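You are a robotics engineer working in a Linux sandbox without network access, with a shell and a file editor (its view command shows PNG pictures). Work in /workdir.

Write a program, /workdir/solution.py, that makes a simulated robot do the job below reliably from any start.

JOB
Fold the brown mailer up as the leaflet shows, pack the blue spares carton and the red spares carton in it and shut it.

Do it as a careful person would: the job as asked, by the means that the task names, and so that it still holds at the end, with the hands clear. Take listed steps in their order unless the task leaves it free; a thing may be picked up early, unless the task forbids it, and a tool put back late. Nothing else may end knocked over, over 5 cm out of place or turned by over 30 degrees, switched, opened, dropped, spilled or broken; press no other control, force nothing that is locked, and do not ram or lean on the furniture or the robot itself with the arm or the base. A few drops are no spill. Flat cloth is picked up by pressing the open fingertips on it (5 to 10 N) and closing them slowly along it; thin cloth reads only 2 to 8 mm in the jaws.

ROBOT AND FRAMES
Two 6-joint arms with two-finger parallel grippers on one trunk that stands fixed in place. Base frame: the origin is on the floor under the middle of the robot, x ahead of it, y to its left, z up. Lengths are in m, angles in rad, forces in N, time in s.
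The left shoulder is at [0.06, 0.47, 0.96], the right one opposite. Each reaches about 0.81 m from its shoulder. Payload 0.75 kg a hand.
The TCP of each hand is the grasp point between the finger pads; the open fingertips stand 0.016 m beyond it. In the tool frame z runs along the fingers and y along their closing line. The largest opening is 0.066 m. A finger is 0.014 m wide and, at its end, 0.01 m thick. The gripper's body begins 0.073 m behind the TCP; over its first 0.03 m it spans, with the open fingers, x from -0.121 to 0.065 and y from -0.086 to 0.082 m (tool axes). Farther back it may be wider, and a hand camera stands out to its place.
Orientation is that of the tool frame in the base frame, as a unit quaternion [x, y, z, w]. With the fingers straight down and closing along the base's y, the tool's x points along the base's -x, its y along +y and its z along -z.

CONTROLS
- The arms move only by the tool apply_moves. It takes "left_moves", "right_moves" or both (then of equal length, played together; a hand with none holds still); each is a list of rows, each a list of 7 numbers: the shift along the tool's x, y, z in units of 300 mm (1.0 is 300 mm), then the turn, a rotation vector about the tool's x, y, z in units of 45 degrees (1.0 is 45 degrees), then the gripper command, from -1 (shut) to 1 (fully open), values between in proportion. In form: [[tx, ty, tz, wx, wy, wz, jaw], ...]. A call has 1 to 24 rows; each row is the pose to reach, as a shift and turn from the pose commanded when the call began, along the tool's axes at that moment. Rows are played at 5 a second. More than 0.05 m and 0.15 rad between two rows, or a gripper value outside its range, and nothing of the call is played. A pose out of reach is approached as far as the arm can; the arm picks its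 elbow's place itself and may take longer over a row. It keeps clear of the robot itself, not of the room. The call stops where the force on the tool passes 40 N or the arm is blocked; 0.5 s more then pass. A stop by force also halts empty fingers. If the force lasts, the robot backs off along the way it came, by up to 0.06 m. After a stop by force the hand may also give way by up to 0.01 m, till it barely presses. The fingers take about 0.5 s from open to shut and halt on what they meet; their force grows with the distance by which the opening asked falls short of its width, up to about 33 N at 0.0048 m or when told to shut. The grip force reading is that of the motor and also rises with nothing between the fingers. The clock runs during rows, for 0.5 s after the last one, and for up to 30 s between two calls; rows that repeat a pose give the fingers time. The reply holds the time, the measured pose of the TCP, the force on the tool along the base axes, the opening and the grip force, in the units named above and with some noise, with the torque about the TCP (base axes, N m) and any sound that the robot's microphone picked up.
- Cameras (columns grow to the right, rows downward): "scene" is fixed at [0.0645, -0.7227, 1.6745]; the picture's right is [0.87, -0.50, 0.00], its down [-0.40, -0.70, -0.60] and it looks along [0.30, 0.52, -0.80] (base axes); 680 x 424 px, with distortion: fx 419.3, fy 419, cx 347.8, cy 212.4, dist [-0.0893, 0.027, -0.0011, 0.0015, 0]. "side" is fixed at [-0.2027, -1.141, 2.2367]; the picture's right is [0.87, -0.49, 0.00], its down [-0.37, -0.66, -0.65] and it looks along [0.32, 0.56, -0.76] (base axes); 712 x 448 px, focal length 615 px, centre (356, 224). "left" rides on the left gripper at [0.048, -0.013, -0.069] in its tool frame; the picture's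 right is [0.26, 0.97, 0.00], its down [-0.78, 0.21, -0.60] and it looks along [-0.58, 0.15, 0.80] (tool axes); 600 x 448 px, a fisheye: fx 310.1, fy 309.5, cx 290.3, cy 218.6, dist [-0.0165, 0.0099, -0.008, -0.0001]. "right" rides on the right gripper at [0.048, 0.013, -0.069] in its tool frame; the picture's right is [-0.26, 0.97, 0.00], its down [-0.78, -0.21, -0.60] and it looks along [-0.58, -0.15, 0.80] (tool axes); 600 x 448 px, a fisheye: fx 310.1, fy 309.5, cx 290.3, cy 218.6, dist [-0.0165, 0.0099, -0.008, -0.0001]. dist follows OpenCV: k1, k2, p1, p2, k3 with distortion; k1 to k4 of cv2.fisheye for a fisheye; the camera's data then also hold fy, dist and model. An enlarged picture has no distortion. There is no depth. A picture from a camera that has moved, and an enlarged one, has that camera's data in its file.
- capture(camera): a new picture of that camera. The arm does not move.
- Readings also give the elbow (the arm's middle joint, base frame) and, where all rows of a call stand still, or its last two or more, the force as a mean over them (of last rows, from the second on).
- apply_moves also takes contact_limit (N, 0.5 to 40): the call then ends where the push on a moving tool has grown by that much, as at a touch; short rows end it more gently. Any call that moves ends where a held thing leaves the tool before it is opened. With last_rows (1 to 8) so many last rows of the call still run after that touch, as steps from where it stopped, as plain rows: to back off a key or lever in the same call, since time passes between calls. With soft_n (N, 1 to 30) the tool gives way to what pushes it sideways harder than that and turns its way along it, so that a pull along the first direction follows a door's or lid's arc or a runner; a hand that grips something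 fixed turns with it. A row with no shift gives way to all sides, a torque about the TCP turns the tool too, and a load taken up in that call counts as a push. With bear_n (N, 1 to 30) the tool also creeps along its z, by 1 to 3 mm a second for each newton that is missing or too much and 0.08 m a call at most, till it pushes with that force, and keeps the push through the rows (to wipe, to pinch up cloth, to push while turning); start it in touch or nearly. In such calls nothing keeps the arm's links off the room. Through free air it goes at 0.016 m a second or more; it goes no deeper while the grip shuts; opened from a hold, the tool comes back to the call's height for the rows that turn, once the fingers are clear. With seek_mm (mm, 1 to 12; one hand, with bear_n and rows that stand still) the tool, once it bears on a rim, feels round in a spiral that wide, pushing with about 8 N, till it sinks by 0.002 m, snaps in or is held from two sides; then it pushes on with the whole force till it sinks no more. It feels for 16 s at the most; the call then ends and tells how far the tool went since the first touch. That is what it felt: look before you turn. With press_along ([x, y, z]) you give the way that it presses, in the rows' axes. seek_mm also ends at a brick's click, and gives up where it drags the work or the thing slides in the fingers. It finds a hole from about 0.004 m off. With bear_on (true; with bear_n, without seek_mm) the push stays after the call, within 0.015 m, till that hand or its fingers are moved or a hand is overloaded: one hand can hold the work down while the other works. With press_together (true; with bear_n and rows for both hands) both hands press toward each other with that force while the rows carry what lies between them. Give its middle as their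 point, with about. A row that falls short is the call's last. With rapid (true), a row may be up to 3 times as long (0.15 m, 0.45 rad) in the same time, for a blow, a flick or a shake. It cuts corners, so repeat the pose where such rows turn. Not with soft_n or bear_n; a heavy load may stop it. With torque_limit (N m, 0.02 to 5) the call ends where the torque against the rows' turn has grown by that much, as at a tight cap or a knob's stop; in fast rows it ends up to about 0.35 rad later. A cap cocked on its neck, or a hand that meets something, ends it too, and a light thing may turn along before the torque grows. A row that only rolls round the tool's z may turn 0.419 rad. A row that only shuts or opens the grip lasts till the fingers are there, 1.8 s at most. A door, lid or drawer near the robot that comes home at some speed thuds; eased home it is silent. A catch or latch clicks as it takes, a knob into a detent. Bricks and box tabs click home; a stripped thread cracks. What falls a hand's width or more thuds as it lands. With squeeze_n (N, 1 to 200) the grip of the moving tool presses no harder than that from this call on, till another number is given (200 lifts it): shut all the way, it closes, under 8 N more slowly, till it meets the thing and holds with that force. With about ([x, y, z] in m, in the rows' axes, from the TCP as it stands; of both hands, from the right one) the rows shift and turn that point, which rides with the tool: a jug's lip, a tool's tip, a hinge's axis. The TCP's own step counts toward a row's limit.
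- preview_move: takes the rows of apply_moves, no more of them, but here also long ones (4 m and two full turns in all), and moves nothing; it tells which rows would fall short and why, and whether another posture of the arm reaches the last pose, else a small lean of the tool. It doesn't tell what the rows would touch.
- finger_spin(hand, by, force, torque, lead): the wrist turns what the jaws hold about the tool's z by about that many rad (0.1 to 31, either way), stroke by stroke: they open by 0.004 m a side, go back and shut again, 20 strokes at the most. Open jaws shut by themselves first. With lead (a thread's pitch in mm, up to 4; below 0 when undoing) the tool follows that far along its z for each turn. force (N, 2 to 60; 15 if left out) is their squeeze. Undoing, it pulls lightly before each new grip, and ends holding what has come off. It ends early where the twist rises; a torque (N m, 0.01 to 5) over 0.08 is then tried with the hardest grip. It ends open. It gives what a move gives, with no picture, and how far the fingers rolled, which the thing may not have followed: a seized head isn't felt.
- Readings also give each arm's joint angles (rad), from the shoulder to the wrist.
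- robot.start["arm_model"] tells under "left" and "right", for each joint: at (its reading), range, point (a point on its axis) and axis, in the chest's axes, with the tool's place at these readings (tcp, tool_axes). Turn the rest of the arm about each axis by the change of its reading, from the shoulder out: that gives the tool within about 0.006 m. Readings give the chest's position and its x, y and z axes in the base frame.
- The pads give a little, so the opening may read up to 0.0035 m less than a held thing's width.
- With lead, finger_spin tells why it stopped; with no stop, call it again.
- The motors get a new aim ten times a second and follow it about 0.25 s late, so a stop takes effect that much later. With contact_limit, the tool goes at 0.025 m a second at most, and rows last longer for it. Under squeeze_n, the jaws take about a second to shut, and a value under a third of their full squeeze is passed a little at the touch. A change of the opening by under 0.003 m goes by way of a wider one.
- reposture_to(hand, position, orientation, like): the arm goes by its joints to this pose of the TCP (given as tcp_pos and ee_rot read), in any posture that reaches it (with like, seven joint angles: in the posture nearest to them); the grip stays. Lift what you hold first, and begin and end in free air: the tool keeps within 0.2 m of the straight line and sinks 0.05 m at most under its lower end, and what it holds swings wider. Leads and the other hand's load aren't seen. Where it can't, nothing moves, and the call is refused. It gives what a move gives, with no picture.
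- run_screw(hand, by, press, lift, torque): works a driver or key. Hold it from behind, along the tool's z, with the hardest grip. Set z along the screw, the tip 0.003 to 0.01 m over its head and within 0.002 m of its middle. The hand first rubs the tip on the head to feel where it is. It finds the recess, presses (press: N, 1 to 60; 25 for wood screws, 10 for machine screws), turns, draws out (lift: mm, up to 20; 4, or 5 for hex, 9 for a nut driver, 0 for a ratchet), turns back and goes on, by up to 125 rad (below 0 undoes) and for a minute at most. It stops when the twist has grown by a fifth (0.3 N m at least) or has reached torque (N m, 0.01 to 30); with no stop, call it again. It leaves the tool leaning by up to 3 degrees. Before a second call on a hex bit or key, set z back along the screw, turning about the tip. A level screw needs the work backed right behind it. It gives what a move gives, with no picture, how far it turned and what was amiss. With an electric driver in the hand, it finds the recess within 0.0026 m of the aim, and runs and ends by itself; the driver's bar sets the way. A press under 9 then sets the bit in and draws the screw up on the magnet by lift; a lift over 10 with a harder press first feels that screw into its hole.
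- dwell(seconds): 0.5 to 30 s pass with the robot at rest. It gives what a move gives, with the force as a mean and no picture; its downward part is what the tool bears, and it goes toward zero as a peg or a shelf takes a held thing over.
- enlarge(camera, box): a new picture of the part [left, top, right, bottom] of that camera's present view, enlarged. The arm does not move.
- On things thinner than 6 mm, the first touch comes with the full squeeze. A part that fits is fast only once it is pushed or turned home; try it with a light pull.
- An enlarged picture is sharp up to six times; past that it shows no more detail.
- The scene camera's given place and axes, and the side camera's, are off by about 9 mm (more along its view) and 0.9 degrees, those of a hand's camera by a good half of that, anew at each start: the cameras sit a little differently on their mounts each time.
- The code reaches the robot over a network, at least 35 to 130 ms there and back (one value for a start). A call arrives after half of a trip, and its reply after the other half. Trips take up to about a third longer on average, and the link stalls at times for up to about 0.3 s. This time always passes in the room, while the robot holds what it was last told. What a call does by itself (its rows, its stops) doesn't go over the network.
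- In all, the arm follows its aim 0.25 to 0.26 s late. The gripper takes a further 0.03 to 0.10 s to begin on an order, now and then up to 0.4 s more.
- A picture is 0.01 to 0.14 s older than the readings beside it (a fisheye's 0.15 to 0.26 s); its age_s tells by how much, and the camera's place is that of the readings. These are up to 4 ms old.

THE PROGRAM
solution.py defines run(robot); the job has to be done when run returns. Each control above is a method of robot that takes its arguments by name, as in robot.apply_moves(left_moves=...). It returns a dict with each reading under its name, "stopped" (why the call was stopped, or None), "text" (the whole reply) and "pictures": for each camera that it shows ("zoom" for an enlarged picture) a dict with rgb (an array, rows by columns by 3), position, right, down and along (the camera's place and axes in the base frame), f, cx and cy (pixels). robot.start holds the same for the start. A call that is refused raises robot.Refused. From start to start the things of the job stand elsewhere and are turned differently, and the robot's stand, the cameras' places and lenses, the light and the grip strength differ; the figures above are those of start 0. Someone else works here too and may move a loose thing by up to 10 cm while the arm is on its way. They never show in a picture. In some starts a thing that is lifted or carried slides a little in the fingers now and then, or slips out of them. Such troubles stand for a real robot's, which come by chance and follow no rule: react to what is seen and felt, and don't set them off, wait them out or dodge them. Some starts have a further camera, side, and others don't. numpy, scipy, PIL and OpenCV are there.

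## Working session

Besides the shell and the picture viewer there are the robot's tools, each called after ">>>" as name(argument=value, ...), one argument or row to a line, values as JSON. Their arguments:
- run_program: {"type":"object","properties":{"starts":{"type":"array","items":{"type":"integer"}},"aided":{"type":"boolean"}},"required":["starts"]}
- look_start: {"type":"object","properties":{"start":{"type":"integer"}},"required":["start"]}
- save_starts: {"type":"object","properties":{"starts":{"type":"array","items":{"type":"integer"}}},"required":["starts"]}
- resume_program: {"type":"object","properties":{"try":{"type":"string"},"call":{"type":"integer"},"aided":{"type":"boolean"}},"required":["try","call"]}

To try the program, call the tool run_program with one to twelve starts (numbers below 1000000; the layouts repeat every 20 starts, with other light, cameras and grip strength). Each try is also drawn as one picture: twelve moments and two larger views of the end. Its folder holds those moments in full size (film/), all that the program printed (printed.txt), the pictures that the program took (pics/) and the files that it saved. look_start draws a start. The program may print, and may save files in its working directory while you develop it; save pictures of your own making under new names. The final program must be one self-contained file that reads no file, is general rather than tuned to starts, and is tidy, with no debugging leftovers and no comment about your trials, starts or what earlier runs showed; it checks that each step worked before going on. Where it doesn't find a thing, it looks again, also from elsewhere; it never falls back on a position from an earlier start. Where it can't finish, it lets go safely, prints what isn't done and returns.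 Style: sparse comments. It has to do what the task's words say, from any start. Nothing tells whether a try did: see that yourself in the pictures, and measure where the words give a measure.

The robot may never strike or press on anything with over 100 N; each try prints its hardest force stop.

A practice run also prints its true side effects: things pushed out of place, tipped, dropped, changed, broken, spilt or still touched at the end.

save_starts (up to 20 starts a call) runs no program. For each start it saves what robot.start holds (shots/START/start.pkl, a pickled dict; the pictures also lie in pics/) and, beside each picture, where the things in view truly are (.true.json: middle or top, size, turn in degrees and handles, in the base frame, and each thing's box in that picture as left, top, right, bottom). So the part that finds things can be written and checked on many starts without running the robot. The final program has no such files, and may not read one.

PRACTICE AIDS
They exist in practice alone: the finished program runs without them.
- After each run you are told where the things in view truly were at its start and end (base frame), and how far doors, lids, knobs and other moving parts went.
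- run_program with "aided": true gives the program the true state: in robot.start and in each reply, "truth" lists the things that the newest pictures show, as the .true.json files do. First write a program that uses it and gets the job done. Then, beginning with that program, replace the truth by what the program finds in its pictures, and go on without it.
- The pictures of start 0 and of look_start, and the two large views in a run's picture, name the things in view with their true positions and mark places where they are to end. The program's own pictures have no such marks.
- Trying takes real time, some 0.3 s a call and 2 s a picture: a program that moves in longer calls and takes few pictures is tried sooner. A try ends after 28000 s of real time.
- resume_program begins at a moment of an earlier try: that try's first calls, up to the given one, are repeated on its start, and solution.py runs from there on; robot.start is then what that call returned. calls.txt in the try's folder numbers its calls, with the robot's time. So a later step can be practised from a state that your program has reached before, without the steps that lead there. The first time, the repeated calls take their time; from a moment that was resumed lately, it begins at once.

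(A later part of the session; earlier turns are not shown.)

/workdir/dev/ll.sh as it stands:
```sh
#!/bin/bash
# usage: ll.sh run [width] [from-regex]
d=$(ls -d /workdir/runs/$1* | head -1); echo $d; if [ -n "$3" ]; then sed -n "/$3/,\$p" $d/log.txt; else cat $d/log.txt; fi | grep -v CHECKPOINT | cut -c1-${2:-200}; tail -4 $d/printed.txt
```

View /workdir/runs/063_start14/film.png

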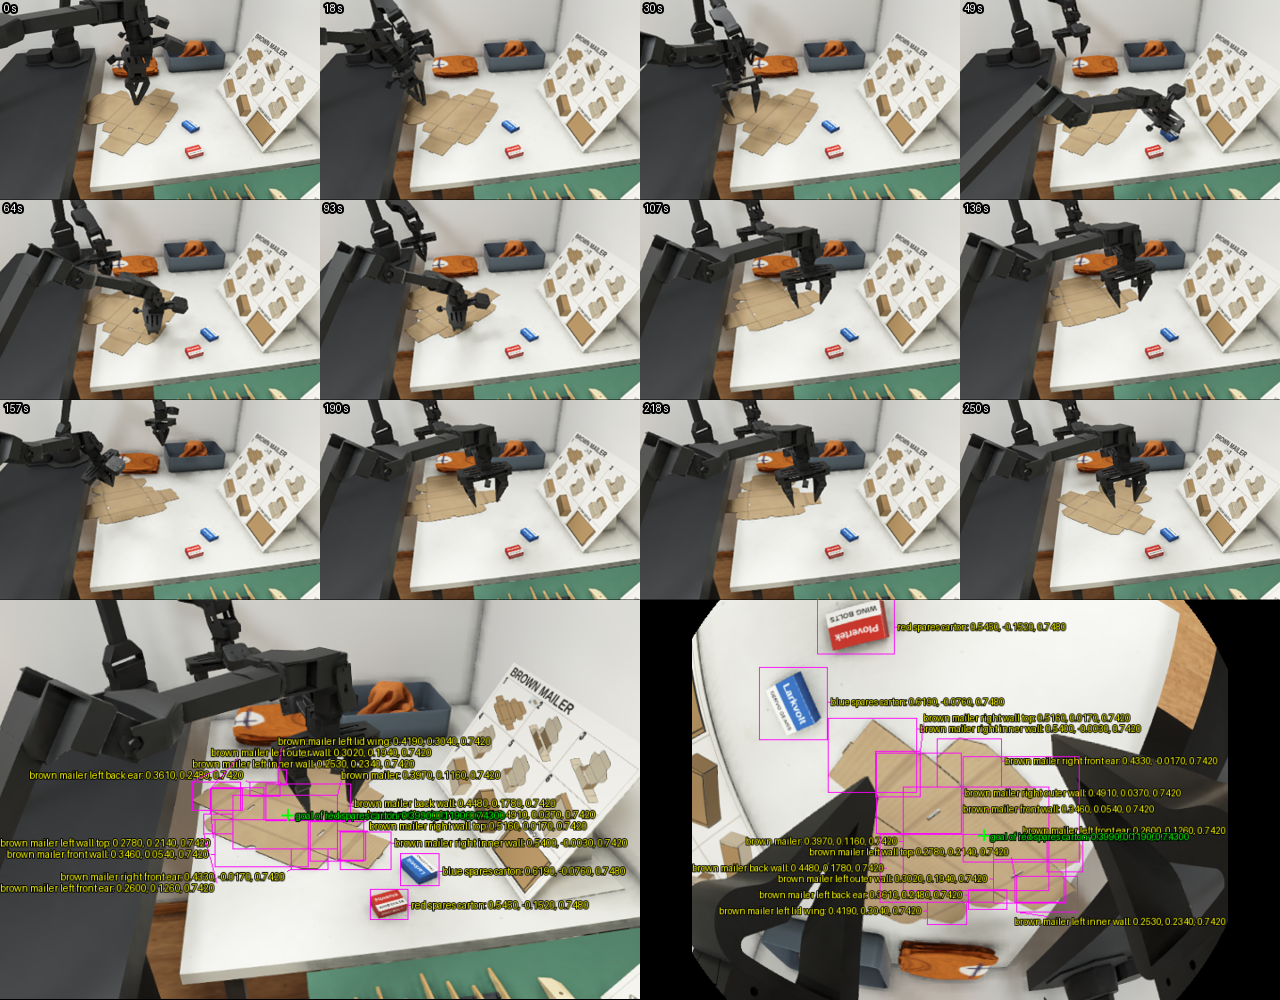

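View /workdir/v/m.png

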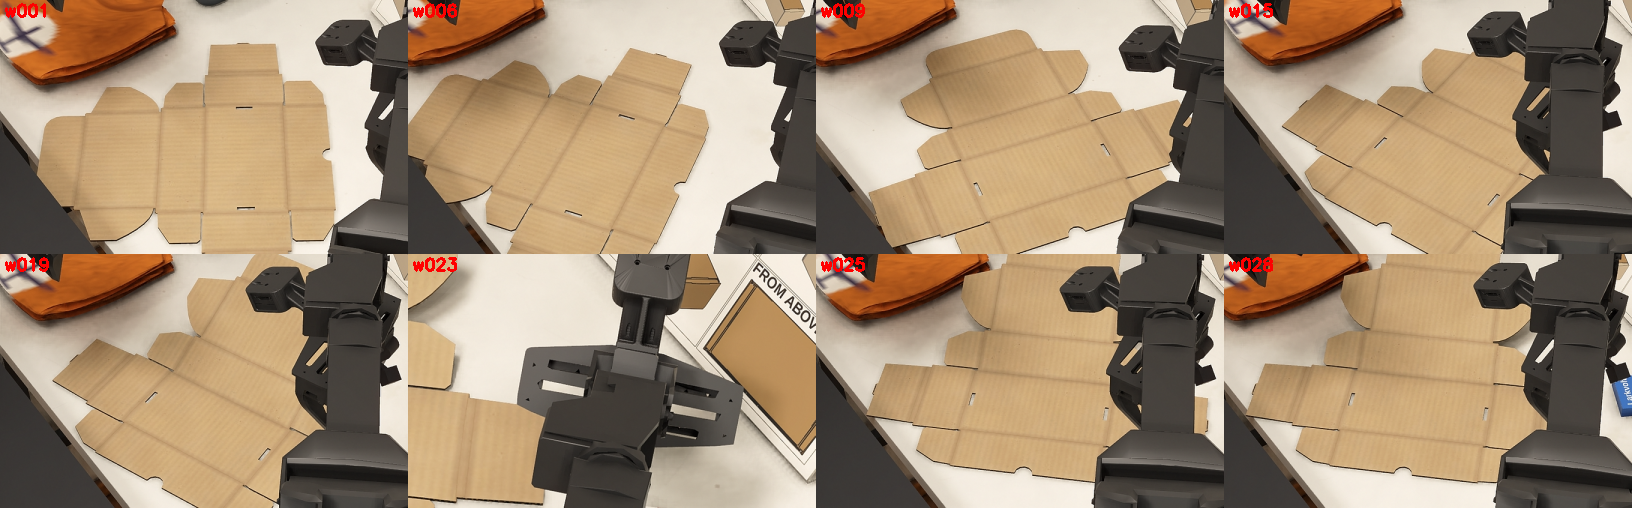

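```bash
cd /workdir; grep -h TEXT runs/063_start{6,8,14,3,11}/log.txt | cut -c1-250 | head; sed -n '28,50p' runs/063_start8/calls.txt
```

```text
   TEXT 29 left hand out of reach, approached as far as the arm can: row 5 (row 5: the arm would meet the robot's body; short by 0.007 m and 0.0 rad)
   TEXT 94 left hand out of reach, approached as far as the arm can: row 2 (row 2: the arm would meet the robot's body; short by 0.005 m and 0.0 rad)
   TEXT 105 left hand out of reach, approached as far as the arm can: row 2 (row 2: the arm would meet the robot's body; short by 0.004 m and 0.0 rad)
   TEXT 116 left hand out of reach, approached as far as the arm can: row 2 (row 2: the arm would meet the robot's body; short by 0.004 m and 0.0 rad)
   TEXT 127 left hand out of reach, approached as far as the arm can: row 2 (row 2: the arm would meet the robot's body; short by 0.004 m and 0.0 rad)
   TEXT 138 left hand out of reach, approached as far as the arm can: row 2 (row 2: the arm would meet the robot's body; short by 0.004 m and 0.0 rad)
   TEXT 149 left hand out of reach, approached as far as the arm can: row 2 (row 2: the arm would meet the robot's body; short by 0.005 m and 0.0 rad)
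   TEXT 28 right hand out of reach, approached as far as the arm can: row 24 (row 24: the arm would meet the robot's body; short by 0.021 m and 0.0 rad)
   TEXT 39 right hand out of reach, approached as far as the arm can: row 8 (row 8: the arm would meet the robot's body; short by 0.022 m and 0.0 rad)
   TEXT 40 left hand out of reach, approached as far as the arm can: row 6 (row 6: the arm would meet the robot's body; short by 0.004 m and 0.0 rad)
28 46.6 s apply_moves
29 50.9 s apply_moves
30 53.5 s apply_moves
31 59.3 s apply_moves
32 60.3 s apply_moves
33 61.1 s reposture_to
34 61.9 s reposture_to
35 62.0 s enlarge
36 62.0 s capture
37 62.2 s capture
38 71.8 s apply_moves
39 74.0 s apply_moves
40 78.1 s apply_moves
41 80.8 s apply_moves
42 86.4 s apply_moves
43 87.3 s apply_moves
44 88.1 s reposture_to
45 88.9 s reposture_to
46 88.9 s enlarge
47 89.0 s capture
48 89.2 s capture
49 98.3 s apply_moves
50 98.4 s capture
```

```bash
cd /workdir; dev/ll.sh 063_start0 175 '== raise_back' | grep -v '   touch\|holder' | cut -c1-175
```

```text
/workdir/runs/063_start0
== raise_back
## o021 99 OK 0.50 at [389, 129, 22] moved [3, 1, 0]  err -1 3 0 TILT24 F=97(87) lFE=-3(-15) rFE=-2(-15)
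## o022 103 BAD 0.42 at [389, 129, 22] moved [0, 0, 0]  err -6 2 0 B=0(23) F=97(87) lFE=-3(-15) rFE=-2(-15)
## o023 106 OK 0.95 at [386, 128, 22] moved [-3, -1, 0]  err -3 3 0 B=23 F=88 Lid=3 T=19 lFE=-17 rFE=-16
 > fold_back 155 6
   w024 fold back l [14.3, -9.1, 33.3] e [-0.8, -3.4, 9.4] w 0.0 g 25.8 B=146 F=88 Lid=5 lBE=-22 rBE=-22 rFE=-16  | box err -3 3 0.1 tilt 0
## o025 115 OK 0.81 at [384, 128, 23] moved [-2, 0, 1]  err -3 3 0 B=86 F=88 Lid=3 T=25 lBE=-9 lFE=-17 rBE=-9 rFE=-16
== turn_in_ears
 > fold_ear back 1 158 3
   w026 ear l [32.4, 104.8, 27.8] e [-0.6, 0.3, 0.5] w 0.1 g 25.5 B=85 lBE=72 lFE=-16 rBE=-8 rFE=-16  | box err -3 3 0.5 tilt 1
   w027 ear l [49.7, 66.3, 32.3] e [9.3, 6.2, -0.3] w 0.1 g 25.9 B=75 Lid=4 lBE=158 lFE=-16 lW=3 rBE=-8 rFE=-16  | box err 4 4 -1.5 tilt 1
   detour left [357.7, 287.6, 867.1]
   detour left [300.0, 308.6, 914.6]
## o028 125 OK 0.87 at [392, 129, 20] moved [7, 1, -2]  err -4 3 1 B=76 F=88 Lid=3 T=4 lBE=91 lFE=-17 rBE=-9 rFE=-15
 > fold_ear front 1 158 3
   TEXT 126 left hand out of reach, approached as far as the arm can: row 19 (row 19: the arm would meet the robot's body; short by 0.025 m and 0.0 rad)
   TEXT 128 left hand out of reach, approached as far as the arm can: row 8 (row 8: the arm would meet the robot's body; short by 0.006 m and 0.0 rad)
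   w029 ear l [-80.7, 143.8, 51.1] e [0.1, -0.1, 0.0] w 0.0 g 26.0 F=88 lBE=92 lFE=-16 rBE=-8 rFE=-16  | box err -4 3 0.6 tilt 0
   w030 ear l [-44.7, 53.8, 35.4] e [-5.1, -5.7, 2.2] w 0.0 g 26.0 B=76 F=106 lBE=91 lFE=3 rBE=-8 rFE=-16  | box err 13 4 -3.4 tilt 0
## o031 138 OK 0.84 at [411, 131, 16] moved [19, 2, -4]  err -3 4 0 B=75 F=94(87) Lid=5 lBE=91 lFE=6(2) rBE=-8 rFE=-18
## o032 143 OK 0.72 at [411, 132, 16] moved [0, 1, 0]  err -4 3 0 B=76 F=94 Lid=4 lBE=91 rBE=-8 rFE=-20(-15)
   c033 blue True  [543.0, -173.0, 94.0] true (array([ 540., -163.,  748.]), 89.0, 0)
   c034 red True  [568.0, -3.0, 157.0] true (array([564.,  -1., 748.]), 158.0, 0)
 > drag [370.0, 60.0, 0.0]
## o035 151 OK 0.78 at [379, 67, 2] moved [9, 7, 2]  err -3 4 1 B=75 F=88 Lid=4 T=-3 lBE=91 rBE=-8 rFE=-16
## o036 155 OK 0.83 at [379, 67, 2] moved [0, 0, 0]  err -3 4 1 B=75 F=88 Lid=4 lBE=91 rBE=-9 rFE=-15
 > fold_ear front 1 158 3
   w037 ear l [-32.9, 98.6, 28.8] e [-0.7, -0.0, 0.7] w 0.0 g 26.2 F=79 lBE=91 lFE=85 rBE=-8 rFE=-16  | box err -3 4 0.8 tilt 0
   w038 ear l [-41.7, 57.7, 33.2] e [-2.1, -1.8, -0.0] w 0.0 g 25.7 B=75 F=74 lBE=91 lFE=168 rBE=-8 rFE=-16  | box err -3 4 0.8 tilt 0
## o039 165 OK 0.84 at [379, 67, 2] moved [0, 0, 0]  err -3 4 1 B=75 F=72 Lid=4 T=-3 lBE=91 lFE=97 rBE=-9 rFE=-16
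## o040 170 OK 0.86 at [379, 68, 2] moved [0, 1, 0]  err -3 3 1 B=75 F=72 Lid=3 lBE=92 lFE=97 rBE=-8 rFE=-16
## o041 174 OK 0.87 at [380, 68, 2] moved [0, 0, 0]  err -4 3 1 B=75 F=73 Lid=3 lBE=93 lFE=99 rBE=-8 rFE=-17
 > fold_ear back -1 158 3
   w042 ear r [32.3, -101.9, 29.0] e [-2.3, 1.9, 0.7] w 0.1 g 23.6 B=82 lBE=91 lFE=97 rBE=77 rFE=-16  | box err -4 3 -0.3 tilt 0
   w043 ear r [50.3, -68.6, 32.0] e [9.9, -8.5, -0.5] w 0.1 g 23.5 B=72 Lid=4 lBE=91 lFE=97 rBE=162 rFE=-16  | box err 2 4 1.7 tilt 1
## o044 184 OK 0.89 at [385, 69, 4] moved [6, 1, 2]  err -3 3 0 B=73 F=73 Lid=5 lBE=93 lFE=99 rBE=93 rFE=-17
 > fold_ear front -1 158 3
   w045 ear r [-32.5, -110.1, 29.2] e [2.0, -1.5, -0.1] w 0.0 g 26.3 F=80 lBE=91 lFE=97 rBE=94 rFE=64  | box err -3 2 0.2 tilt 1
   w046 ear r [-43.4, -57.3, 31.2] e [-3.8, 2.3, -2.0] w 0.0 g 25.9 B=73 F=73 lBE=91 lFE=97 rBE=94 rFE=172  | box err -3 2 0.2 tilt 0
## o047 194 OK 0.81 at [385, 69, 4] moved [0, 0, 0]  err -3 2 0 B=73 F=73 Lid=4 lBE=93 lFE=99 rBE=93 rFE=99
== square_ends
 > right_wall back -1
   detour right [378.5, -131.9, 914.6]
   detour right [478.7, -60.4, 863.8]
   w048 right r [63.4, -81.1, 38.8] e [2.1, -1.6, -0.9] w 0.0 g 24.2 B=88 lBE=91 lFE=97 rBE=94 rFE=100  | box err -3 2 0.3 tilt 2
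   detour right [478.7, -60.4, 863.8]
   detour right [377.9, -131.9, 914.6]
## o049 202 OK 0.81 at [385, 69, 4] moved [0, 0, 0]  err -3 2 0 B=86 F=73 Lid=4 lBE=96(91) lFE=99 rBE=92 rFE=99
 > right_wall front -1
   w050 right r [-60.5, -84.3, 33.0] e [0.4, -2.7, -3.4] w 0.0 g 23.6 F=93 lBE=91 lFE=97 rBE=94 rFE=100  | box err -3 2 0.4 tilt 1
## o051 209 OK 0.81 at [386, 69, 4] moved [0, 0, 0]  err -4 2 0 B=86 F=89 Lid=4 lBE=96(91) lFE=99 rBE=92 rFE=100
== lock_right
## o052 214 OK 0.85 at [385, 68, 4] moved [0, 0, 0]  err -3 3 0 B=86 F=88 Lid=4 lBE=92 lFE=98 rBE=93 rFE=100
   c053 blue True  [542.0, -167.0, 88.0] true (array([ 540., -163.,  748.]), 89.0, 0)
   c054 red True  [568.0, -6.0, 157.0] true (array([564.,  -1., 748.]), 158.0, 0)
 > drag [370.0, 60.0, 0.0]
## o055 222 OK 0.84 at [371, 61, 1] moved [1, 1, 1]  err -3 3 0 B=84 F=88 Lid=4 lBE=91 lFE=98 rBE=93 rFE=100
## o056 226 OK 0.82 at [372, 61, 1] moved [1, 0, 0]  err -3 2 0 B=83 F=89 Lid=3 lBE=93 lFE=98 rBE=93 rFE=100
 > lift_side -1
   w056 touch r [-22.5, -223.5, 0.9] e [-0.5, -0.6, 0.4] w 0.0 g 25.4 B=84 F=88 Lid=4 lBE=91 lFE=97 rFE=100  | box err -3 2 0.5 tilt 0
   w057 stroke r [-23.0, -166.8, 100.3] e [-1.0, -1.7, -1.0] w 0.0 g 25.5 B=84 F=88 Lid=4 lBE=91 lFE=97 rFE=100 rI=14 rO=42 rTp=18  | box err -3 2 0.5 tilt 0
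## o058 234 OK 0.81 at [372, 60, 0] moved [0, 0, 0]  err -3 3 1 B=84 F=89 Lid=3 lBE=94 lFE=98 rBE=93 rFE=100 rO=17 rTp=5
 > roll_side -1
   w059 outer up r [-12.3, -105.8, 82.5] e [-3.1, -2.7, -3.3] w 41.5 g 0.0 B=84 F=88 lBE=91 lFE=97 rBE=94 rFE=100 rI=12 rO=91 rTp=22  | box err -3 3 0.5 tilt 0
   w060 over r [-8.4, -75.5, 57.7] e [-0.3, -1.6, -2.9] w 41.7 g 0.0 B=84 F=88 Lid=4 lBE=91 lFE=97 rBE=94 rFE=100 rI=9 rO=91 rTp=81  | box err -3 3 0.5 tilt 0
 > pinch_side -1
   w061 astride r [-15.1, -83.6, 21.5] e [-1.1, 1.4, -0.5] w 21.5 g 11.4 B=84 F=88 Lid=4 lBE=91 lFE=97 rBE=92 rFE=92 rI=74 rO=90 rTp=88  | box err -7 4 0.5 tilt 0
   TEXT 245 stopped in row 3 (right hand): the held thing left the tool; the commanded pose is now the measured one
   TEXT 248 heard: click | stopped in row 11 (right hand): the held thing left the tool; the commanded pose is now the measured one
   w062 pinch r [-15.7, -91.4, 7.8] e [-1.7, -1.7, -5.2] w 10.7 g 1.2 B=84 F=88 Lid=4 lBE=91 lFE=97 rBE=89 rFE=89 rI=97 rO=90 rTp=82  | box err -6 2 -0.5 tilt 0
## o063 257 OK 0.80 at [369, 60, 0] moved [-3, 0, 0]  err -3 3 -0 B=83 F=88 Lid=4 lBE=91 lFE=96
== lock_left
## o064 261 OK 0.78 at [369, 61, 0] moved [0, 1, 0]  err -2 3 0 B=83 F=89 Lid=5 T=-3 lBE=90 lFE=97
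 > lift_side 1
   w064 touch l [-22.8, 230.4, 0.6] e [-0.8, 7.5, 0.1] w 0.1 g 25.5 B=84 F=88 Lid=4 lFE=97 rBE=89 rFE=89 rI=97 rO=90 rTp=82  | box err -2 3 0.3 tilt 0
   w065 stroke l [-23.9, 161.5, 103.8] e [-1.9, -3.6, 2.6] w 0.1 g 25.6 B=84 F=88 lFE=97 lO=12 rBE=89 rFE=89 rI=97 rO=90 rTp=82  | box err -3 3 0.3 tilt 0
## o066 269 OK 0.79 at [369, 61, 0] moved [0, 0, 0]  err -2 3 0 B=83 F=89 Lid=5 lBE=90 lFE=97 lI=-3 lO=13
 > roll_side 1
   w067 outer up l [-12.3, 105.5, 87.1] e [-2.5, -2.5, -0.7] w 41.7 g 0.2 B=84 F=88 lFE=97 lI=12 lO=76 lTp=46 rBE=89 rFE=89 rI=97 rO=90 rTp=82  | box err -2 3 0.2 tilt 0
   w068 over l [-11.0, 74.1, 58.1] e [-2.9, 0.2, -2.5] w 42.0 g 0.1 B=84 F=88 lBE=92 lFE=97 lI=11 lO=91 lTp=79 rBE=89 rFE=89 rI=97 rO=90 rTp=82  | box err -2 3 0.2 tilt 0
 > pinch_side 1
   w069 astride l [-14.4, 81.6, 23.3] e [-0.4, -3.4, 1.3] w 21.4 g 8.9 B=84 F=88 Lid=4 lBE=91 lFE=90 lI=73 lO=90 lTp=90 rI=97 rTp=82  | box err -5 1 0.2 tilt 0
   TEXT 280 stopped in row 4 (left hand): the held thing left the tool; the commanded pose is now the measured one
   TEXT 283 stopped in row 5 (left hand): the held thing left the tool; the commanded pose is now the measured one
   TEXT 286 heard: click
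   w070 pinch l [-16.9, 93.5, 8.3] e [-2.9, 3.7, -4.7] w 10.6 g 1.5 B=84 F=88 Lid=4 lBE=89 lFE=90 lI=99 lO=90 lTp=82 rI=97 rTp=82  | box err -6 6 0.2 tilt 0
## o071 292 OK 0.79 at [366, 61, 0] moved [-2, 0, 0]  err -2 4 0 B=84 F=88 Lid=4 T=-3
== pack
   c072 blue True  [542.0, -167.0, 88.0] true (array([ 540., -163.,  748.]), 89.0, 0)
   c073 red True  [569.0, -6.0, 157.0] true (array([564.,  -1., 748.]), 158.0, 0)
 > shift [350.0, 70.0, 785.4]
## o074 301 OK 0.77 at [352, 67, 44] moved [2, -3, -1]  err -2 4 0 B=84 F=89 Lid=4
 > stow blue 1.54 32
   c075 blue True  [543.0, -166.0, 88.0] true (array([ 540., -163.,  748.]), 89.0, 0)
   w076 grasp b[541 -163 749 88 t0] r[564 -1 748 158 t0] r [-22.2, -300.7, 2.7] e [-1.1, -1.0, -2.3] w 38.2 g 33.2 Lid=4 lBE=89 lO=90 lTp=81 rFE=89 rO=90  | box err -2 4 0.5 t
   w077 carry b[322 89 755 43 t0] r[564 -1 748 158 t0] r [-6.4, 32.0, 9.0] e [-1.1, -0.0, -1.0] w 38.2 g 33.3 B=84 F=88 Lid=4 lBE=89 lFE=89 lI=98 lO=90 lTp=81 rFE=89 rI=97 rO=
   c078 blue False true (array([322.,  89., 751.]), 43.0, 0)
 > find_carton blue
   c079 blue True in [2.0, 68.0, 176.0] true (array([322.,  89., 751.]), 43.0, 0)
## o080 322 OK 0.78 at [353, 67, 43] moved [0, 0, 0]  err -3 4 1 B=85 F=88 Lid=3
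 > slide red -1 50 [550.0, -50.0]
   c081 red True  [568.0, -3.0, 158.0] true (array([564.,  -1., 748.]), 158.0, 0)
   w082 slid b[322 89 751 43 t0] r[559 -20 748 157 t0] r [61.6, -226.3, 15.9] e [-5.3, -4.9, -6.6] w 0.0 g 25.8 Lid=4 lBE=89 lO=90 lTp=81 rBE=89 rFE=89 rI=97 rO=90 rTp=82  | b
   c083 red True  [563.0, -22.0, 157.0] true (array([559., -20., 748.]), 157.0, 0)
## o084 333 OK 0.74 at [352, 67, 44] moved [0, 0, 0]  err -2 4 0 B=85 F=89 Lid=3
 > slide red -1 -90 [490.0, -110.0]
   c085 red True  [564.0, -22.0, 157.0] true (array([559., -20., 748.]), 157.0, 0)
   w086 slid b[322 89 751 43 t0] r[546 -36 748 157 t0] r [-26.6, -224.8, 10.2] e [-5.0, -1.5, -8.5] w 0.0 g 25.9 Lid=4 lBE=89 lO=90 lTp=81 rBE=89 rFE=89 rI=97 rO=90 rTp=82  | 
   c087 red True  [550.0, -39.0, 157.0] true (array([546., -36., 748.]), 157.0, 0)
## o088 346 OK 0.74 at [352, 67, 44] moved [0, 0, 0]  err -2 4 0 B=84 F=88 Lid=3
 > slide red -1 -90 [490.0, -110.0]
   c089 red True  [551.0, -40.0, 157.0] true (array([546., -36., 748.]), 157.0, 0)
   w090 slid b[322 89 751 43 t0] r[533 -53 748 159 t0] r [-26.6, -224.7, 11.4] e [-5.0, -1.3, -7.3] w 0.0 g 24.0 Lid=4 lBE=89 lO=90 lTp=81 rBE=89 rFE=89 rI=97 rO=90 rTp=82  | 
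   c091 red True  [537.0, -56.0, 159.0] true (array([533., -53., 748.]), 159.0, 0)
## o092 359 OK 0.75 at [352, 67, 43] moved [0, 0, 0]  err -2 4 1 B=84 F=89 Lid=3
 > slide red -1 -50 [490.0, -110.0]
   c093 red True  [537.0, -56.0, 159.0] true (array([533., -53., 748.]), 159.0, 0)
   w094 slid b[322 89 751 43 t0] r[519 -70 748 159 t0] r [-28.4, -227.0, 10.6] e [-7.2, -3.6, -8.3] w 0.2 g 26.5 Lid=4 lBE=89 lO=90 lTp=81 rBE=89 rFE=89 rI=97 rO=90 rTp=82  | 
   c095 red True  [523.0, -72.0, 159.0] true (array([519., -70., 748.]), 159.0, 0)
## o096 371 OK 0.78 at [352, 67, 43] moved [0, 0, 0]  err -2 4 1 B=84 F=88 Lid=3
 > stow red 5.91 -32.0
   c097 red True  [517.0, -86.0, 339.0] true (array([519., -70., 748.]), 159.0, 0)
   c098 red True  [522.0, -72.0, 159.0] true (array([519., -70., 748.]), 159.0, 0)
 > find_carton red
   c099 red True  [522.0, -71.0, 159.0] true (array([519., -70., 748.]), 159.0, 0)
## o100 381 OK 0.76 at [353, 68, 43] moved [0, 0, 0]  err -3 3 1 B=84 F=88 Lid=3
 > stow red 5.91 -32.0
   c101 red True  [517.0, -86.0, 339.0] true (array([519., -70., 748.]), 159.0, 0)
   c102 red True  [522.0, -72.0, 159.0] true (array([519., -70., 748.]), 159.0, 0)
 > find_carton red
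   c103 red True  [522.0, -72.0, 159.0] true (array([519., -70., 748.]), 159.0, 0)
## o104 391 OK 0.78 at [352, 68, 43] moved [0, 0, 0]  err -2 3 1 B=84 F=88 Lid=3
 > stow red 5.91 -32.0
   c105 red True  [523.0, -73.0, 159.0] true (array([519., -70., 748.]), 159.0, 0)
   w106 grasp b[322 89 751 43 t0] r[519 -70 749 158 t1] r [26.5, -221.0, 3.6] e [-1.1, -0.4, -1.4] w 34.2 g 33.0 Lid=4 lBE=89 lO=90 lTp=81 rBE=89 rFE=89 rI=97 rO=90 rTp=82  | 
   w107 carry b[322 89 751 43 t0] r[364 41 752 -137 t1] r [-7.9, -32.5, 7.3] e [-2.5, -0.5, -2.7] w 34.2 g 33.0 B=84 F=88 Lid=4 lFE=89 lI=98 lO=90 rBE=89 rFE=89 rI=97 rO=90 rT
   c108 red True in [-10.0, -32.0, 179.0] true (array([364.,  41., 751.]), -137.0, 0)
## o109 408 OK 0.75 at [352, 67, 43] moved [0, -1, 0]  err -2 4 1 B=84 F=88 Lid=3
== turn_in_wing
 > shift [375.0, 60.0, 139.6]
## o110 417 OK 0.74 at [374, 58, 8] moved [-1, -2, 0]  err -2 3 0 B=84 F=89 Lid=5 T=-4
## o111 421 OK 0.74 at [372, 57, 7] moved [-2, -1, 0]  err -2 4 1 B=83 F=89 Lid=5 T=-3
 > fold_wing 1
   w112 wing l [51.7, 110.3, 110.4] e [1.9, 0.9, 1.0] w 49.8 g 0.0 B=91 F=89 lBE=90 lFE=89 lI=98 lO=90 lTp=81 lW=43 rFE=89 rI=97 rO=90 rTp=82  | box err -2 4 0.6 tilt 0
   w113 wing l [46.2, 77.9, 114.6] e [2.5, 3.8, -0.6] w 49.7 g 0.2 B=91 F=90 Lid=5 lBE=90 lI=98 lO=90 lTp=81 lW=116 rFE=90 rI=97 rO=90 rTp=82  | box err -2 3 0.6 tilt 1
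   w114 wing flat l [44.0, 59.1, 117.5] e [0.2, 5.1, -3.7] w 5.2 g 32.7 F=90 Lid=6 lBE=90 lI=98 lO=90 lTp=81 lW=172 rFE=90 rI=97 rO=90 rTp=82  | box err -1 1 -0.4 tilt 0
## o115 435 BAD 0.44 at [372, 57, 7] moved [0, 0, 0]  err 0 1 -0 B=83(91) F=89 Lid=5 T=-3 lW=100
## o116 438 OK 0.68 at [374, 55, 6] moved [2, -1, -1]  err -2 3 1 B=91 F=90 Lid=5 lW=101
== shut
   detour right [322.2, 38.4, 891.1]
   detour right [376.5, -145.8, 914.6]
## o117 443 OK 0.60 at [370, 54, 7] moved [-3, -1, 0]  err 2 4 0 B=87 F=95 Lid=9(5) lW=100
## o118 447 OK 0.63 at [372, 56, 6] moved [2, 1, -1]  err -4 2 1 B=87(91) F=98(89) Lid=12(4) T=-3 lW=100
 > fold_wing -1
   w119 wing r [51.3, -111.2, 113.1] e [2.4, -1.8, 3.8] w 49.6 g 0.1 B=91 F=89 lFE=89 lI=98 lO=90 lTp=81 rBE=90 rFE=89 rI=97 rO=90 rTp=82 rW=42  | box err -4 2 1.1 tilt 0
   w120 wing r [45.8, -77.8, 114.8] e [3.1, -3.7, -0.2] w 49.9 g 0.0 B=91 F=89 Lid=5 lFE=90 lI=98 lO=90 lTp=81 rBE=90 rI=97 rO=90 rTp=82 rW=112  | box err -4 2 1.1 tilt 0
   w121 wing flat r [44.7, -61.8, 117.1] e [2.0, -7.8, -4.0] w 4.9 g 32.8 F=89 Lid=7 lFE=90 lI=99 lO=90 lTp=81 rBE=90 rI=97 rO=90 rTp=82 rW=172  | box err -3 4 2.1 tilt 0
## o122 460 OK 0.68 at [367, 63, 5] moved [-5, 7, -1]  err -2 5 1 B=90 F=103(89) Lid=37 T=4 lW=101 rW=172
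 > tuck_in 1 118
   w123 tuck l [10.6, -29.5, 130.2] e [2.9, 2.3, 4.3] w 60.0 g 2.0 B=91 F=89 Lid=35 T=116 lTp=81 lW=100 rBE=90 rFE=89 rI=97 rO=90 rTp=82 rW=172  | box err 0 8 -0.9 tilt 0
   w124 in l [-9.7, -28.2, 87.7] e [2.0, -0.5, 3.1] w 60.0 g 2.4 B=91 F=89 Lid=66 T=116 lTp=81 lW=100 rBE=90 rFE=89 rI=97 rO=90 rTp=82 rW=172  | box err 2 9 -1.9 tilt 0
## o125 471 OK 0.78 at [369, 68, 3] moved [3, 5, -2]  err -2 4 0 B=91 F=104(89) Lid=66 T=101(104) lW=100 rW=173
 > shut_lid 1
   w126 free l [-14.2, 3.1, 92.9] e [-0.8, -1.0, -0.4] w 0.0 g 24.2 B=91 F=84 Lid=66 T=100 lTp=81 lW=100 rBE=90 rFE=89 rI=97 rO=90 rTp=82 rW=103  | box err -5 0 0.3 tilt 0
   w127 free l [-14.5, 3.2, 92.3] e [-1.1, -0.8, -1.0] w 0.0 g 24.7 B=91 F=84 Lid=66 T=100 lBE=90 lFE=90 lI=99 lO=90 lTp=81 lW=100 rTp=82 rW=103  | box err -5 0 0.3 tilt 0
   w128 down l [-26.2, 5.2, 60.8] e [3.7, 1.3, -0.4] w 0.0 g 24.7 B=91 F=83 Lid=91 T=88 lBE=90 lFE=90 lI=99 lO=90 lTp=81 lW=100 rTp=82 rW=103  | box err -10 2 0.3 tilt 0
## o129 485 OK 0.66 at [360, 68, 3] moved [-9, 0, 0]  err -2 3 0 B=91 F=102 Lid=83 T=86 lW=101 rW=101
DONE t 1061.5 calls 485
```

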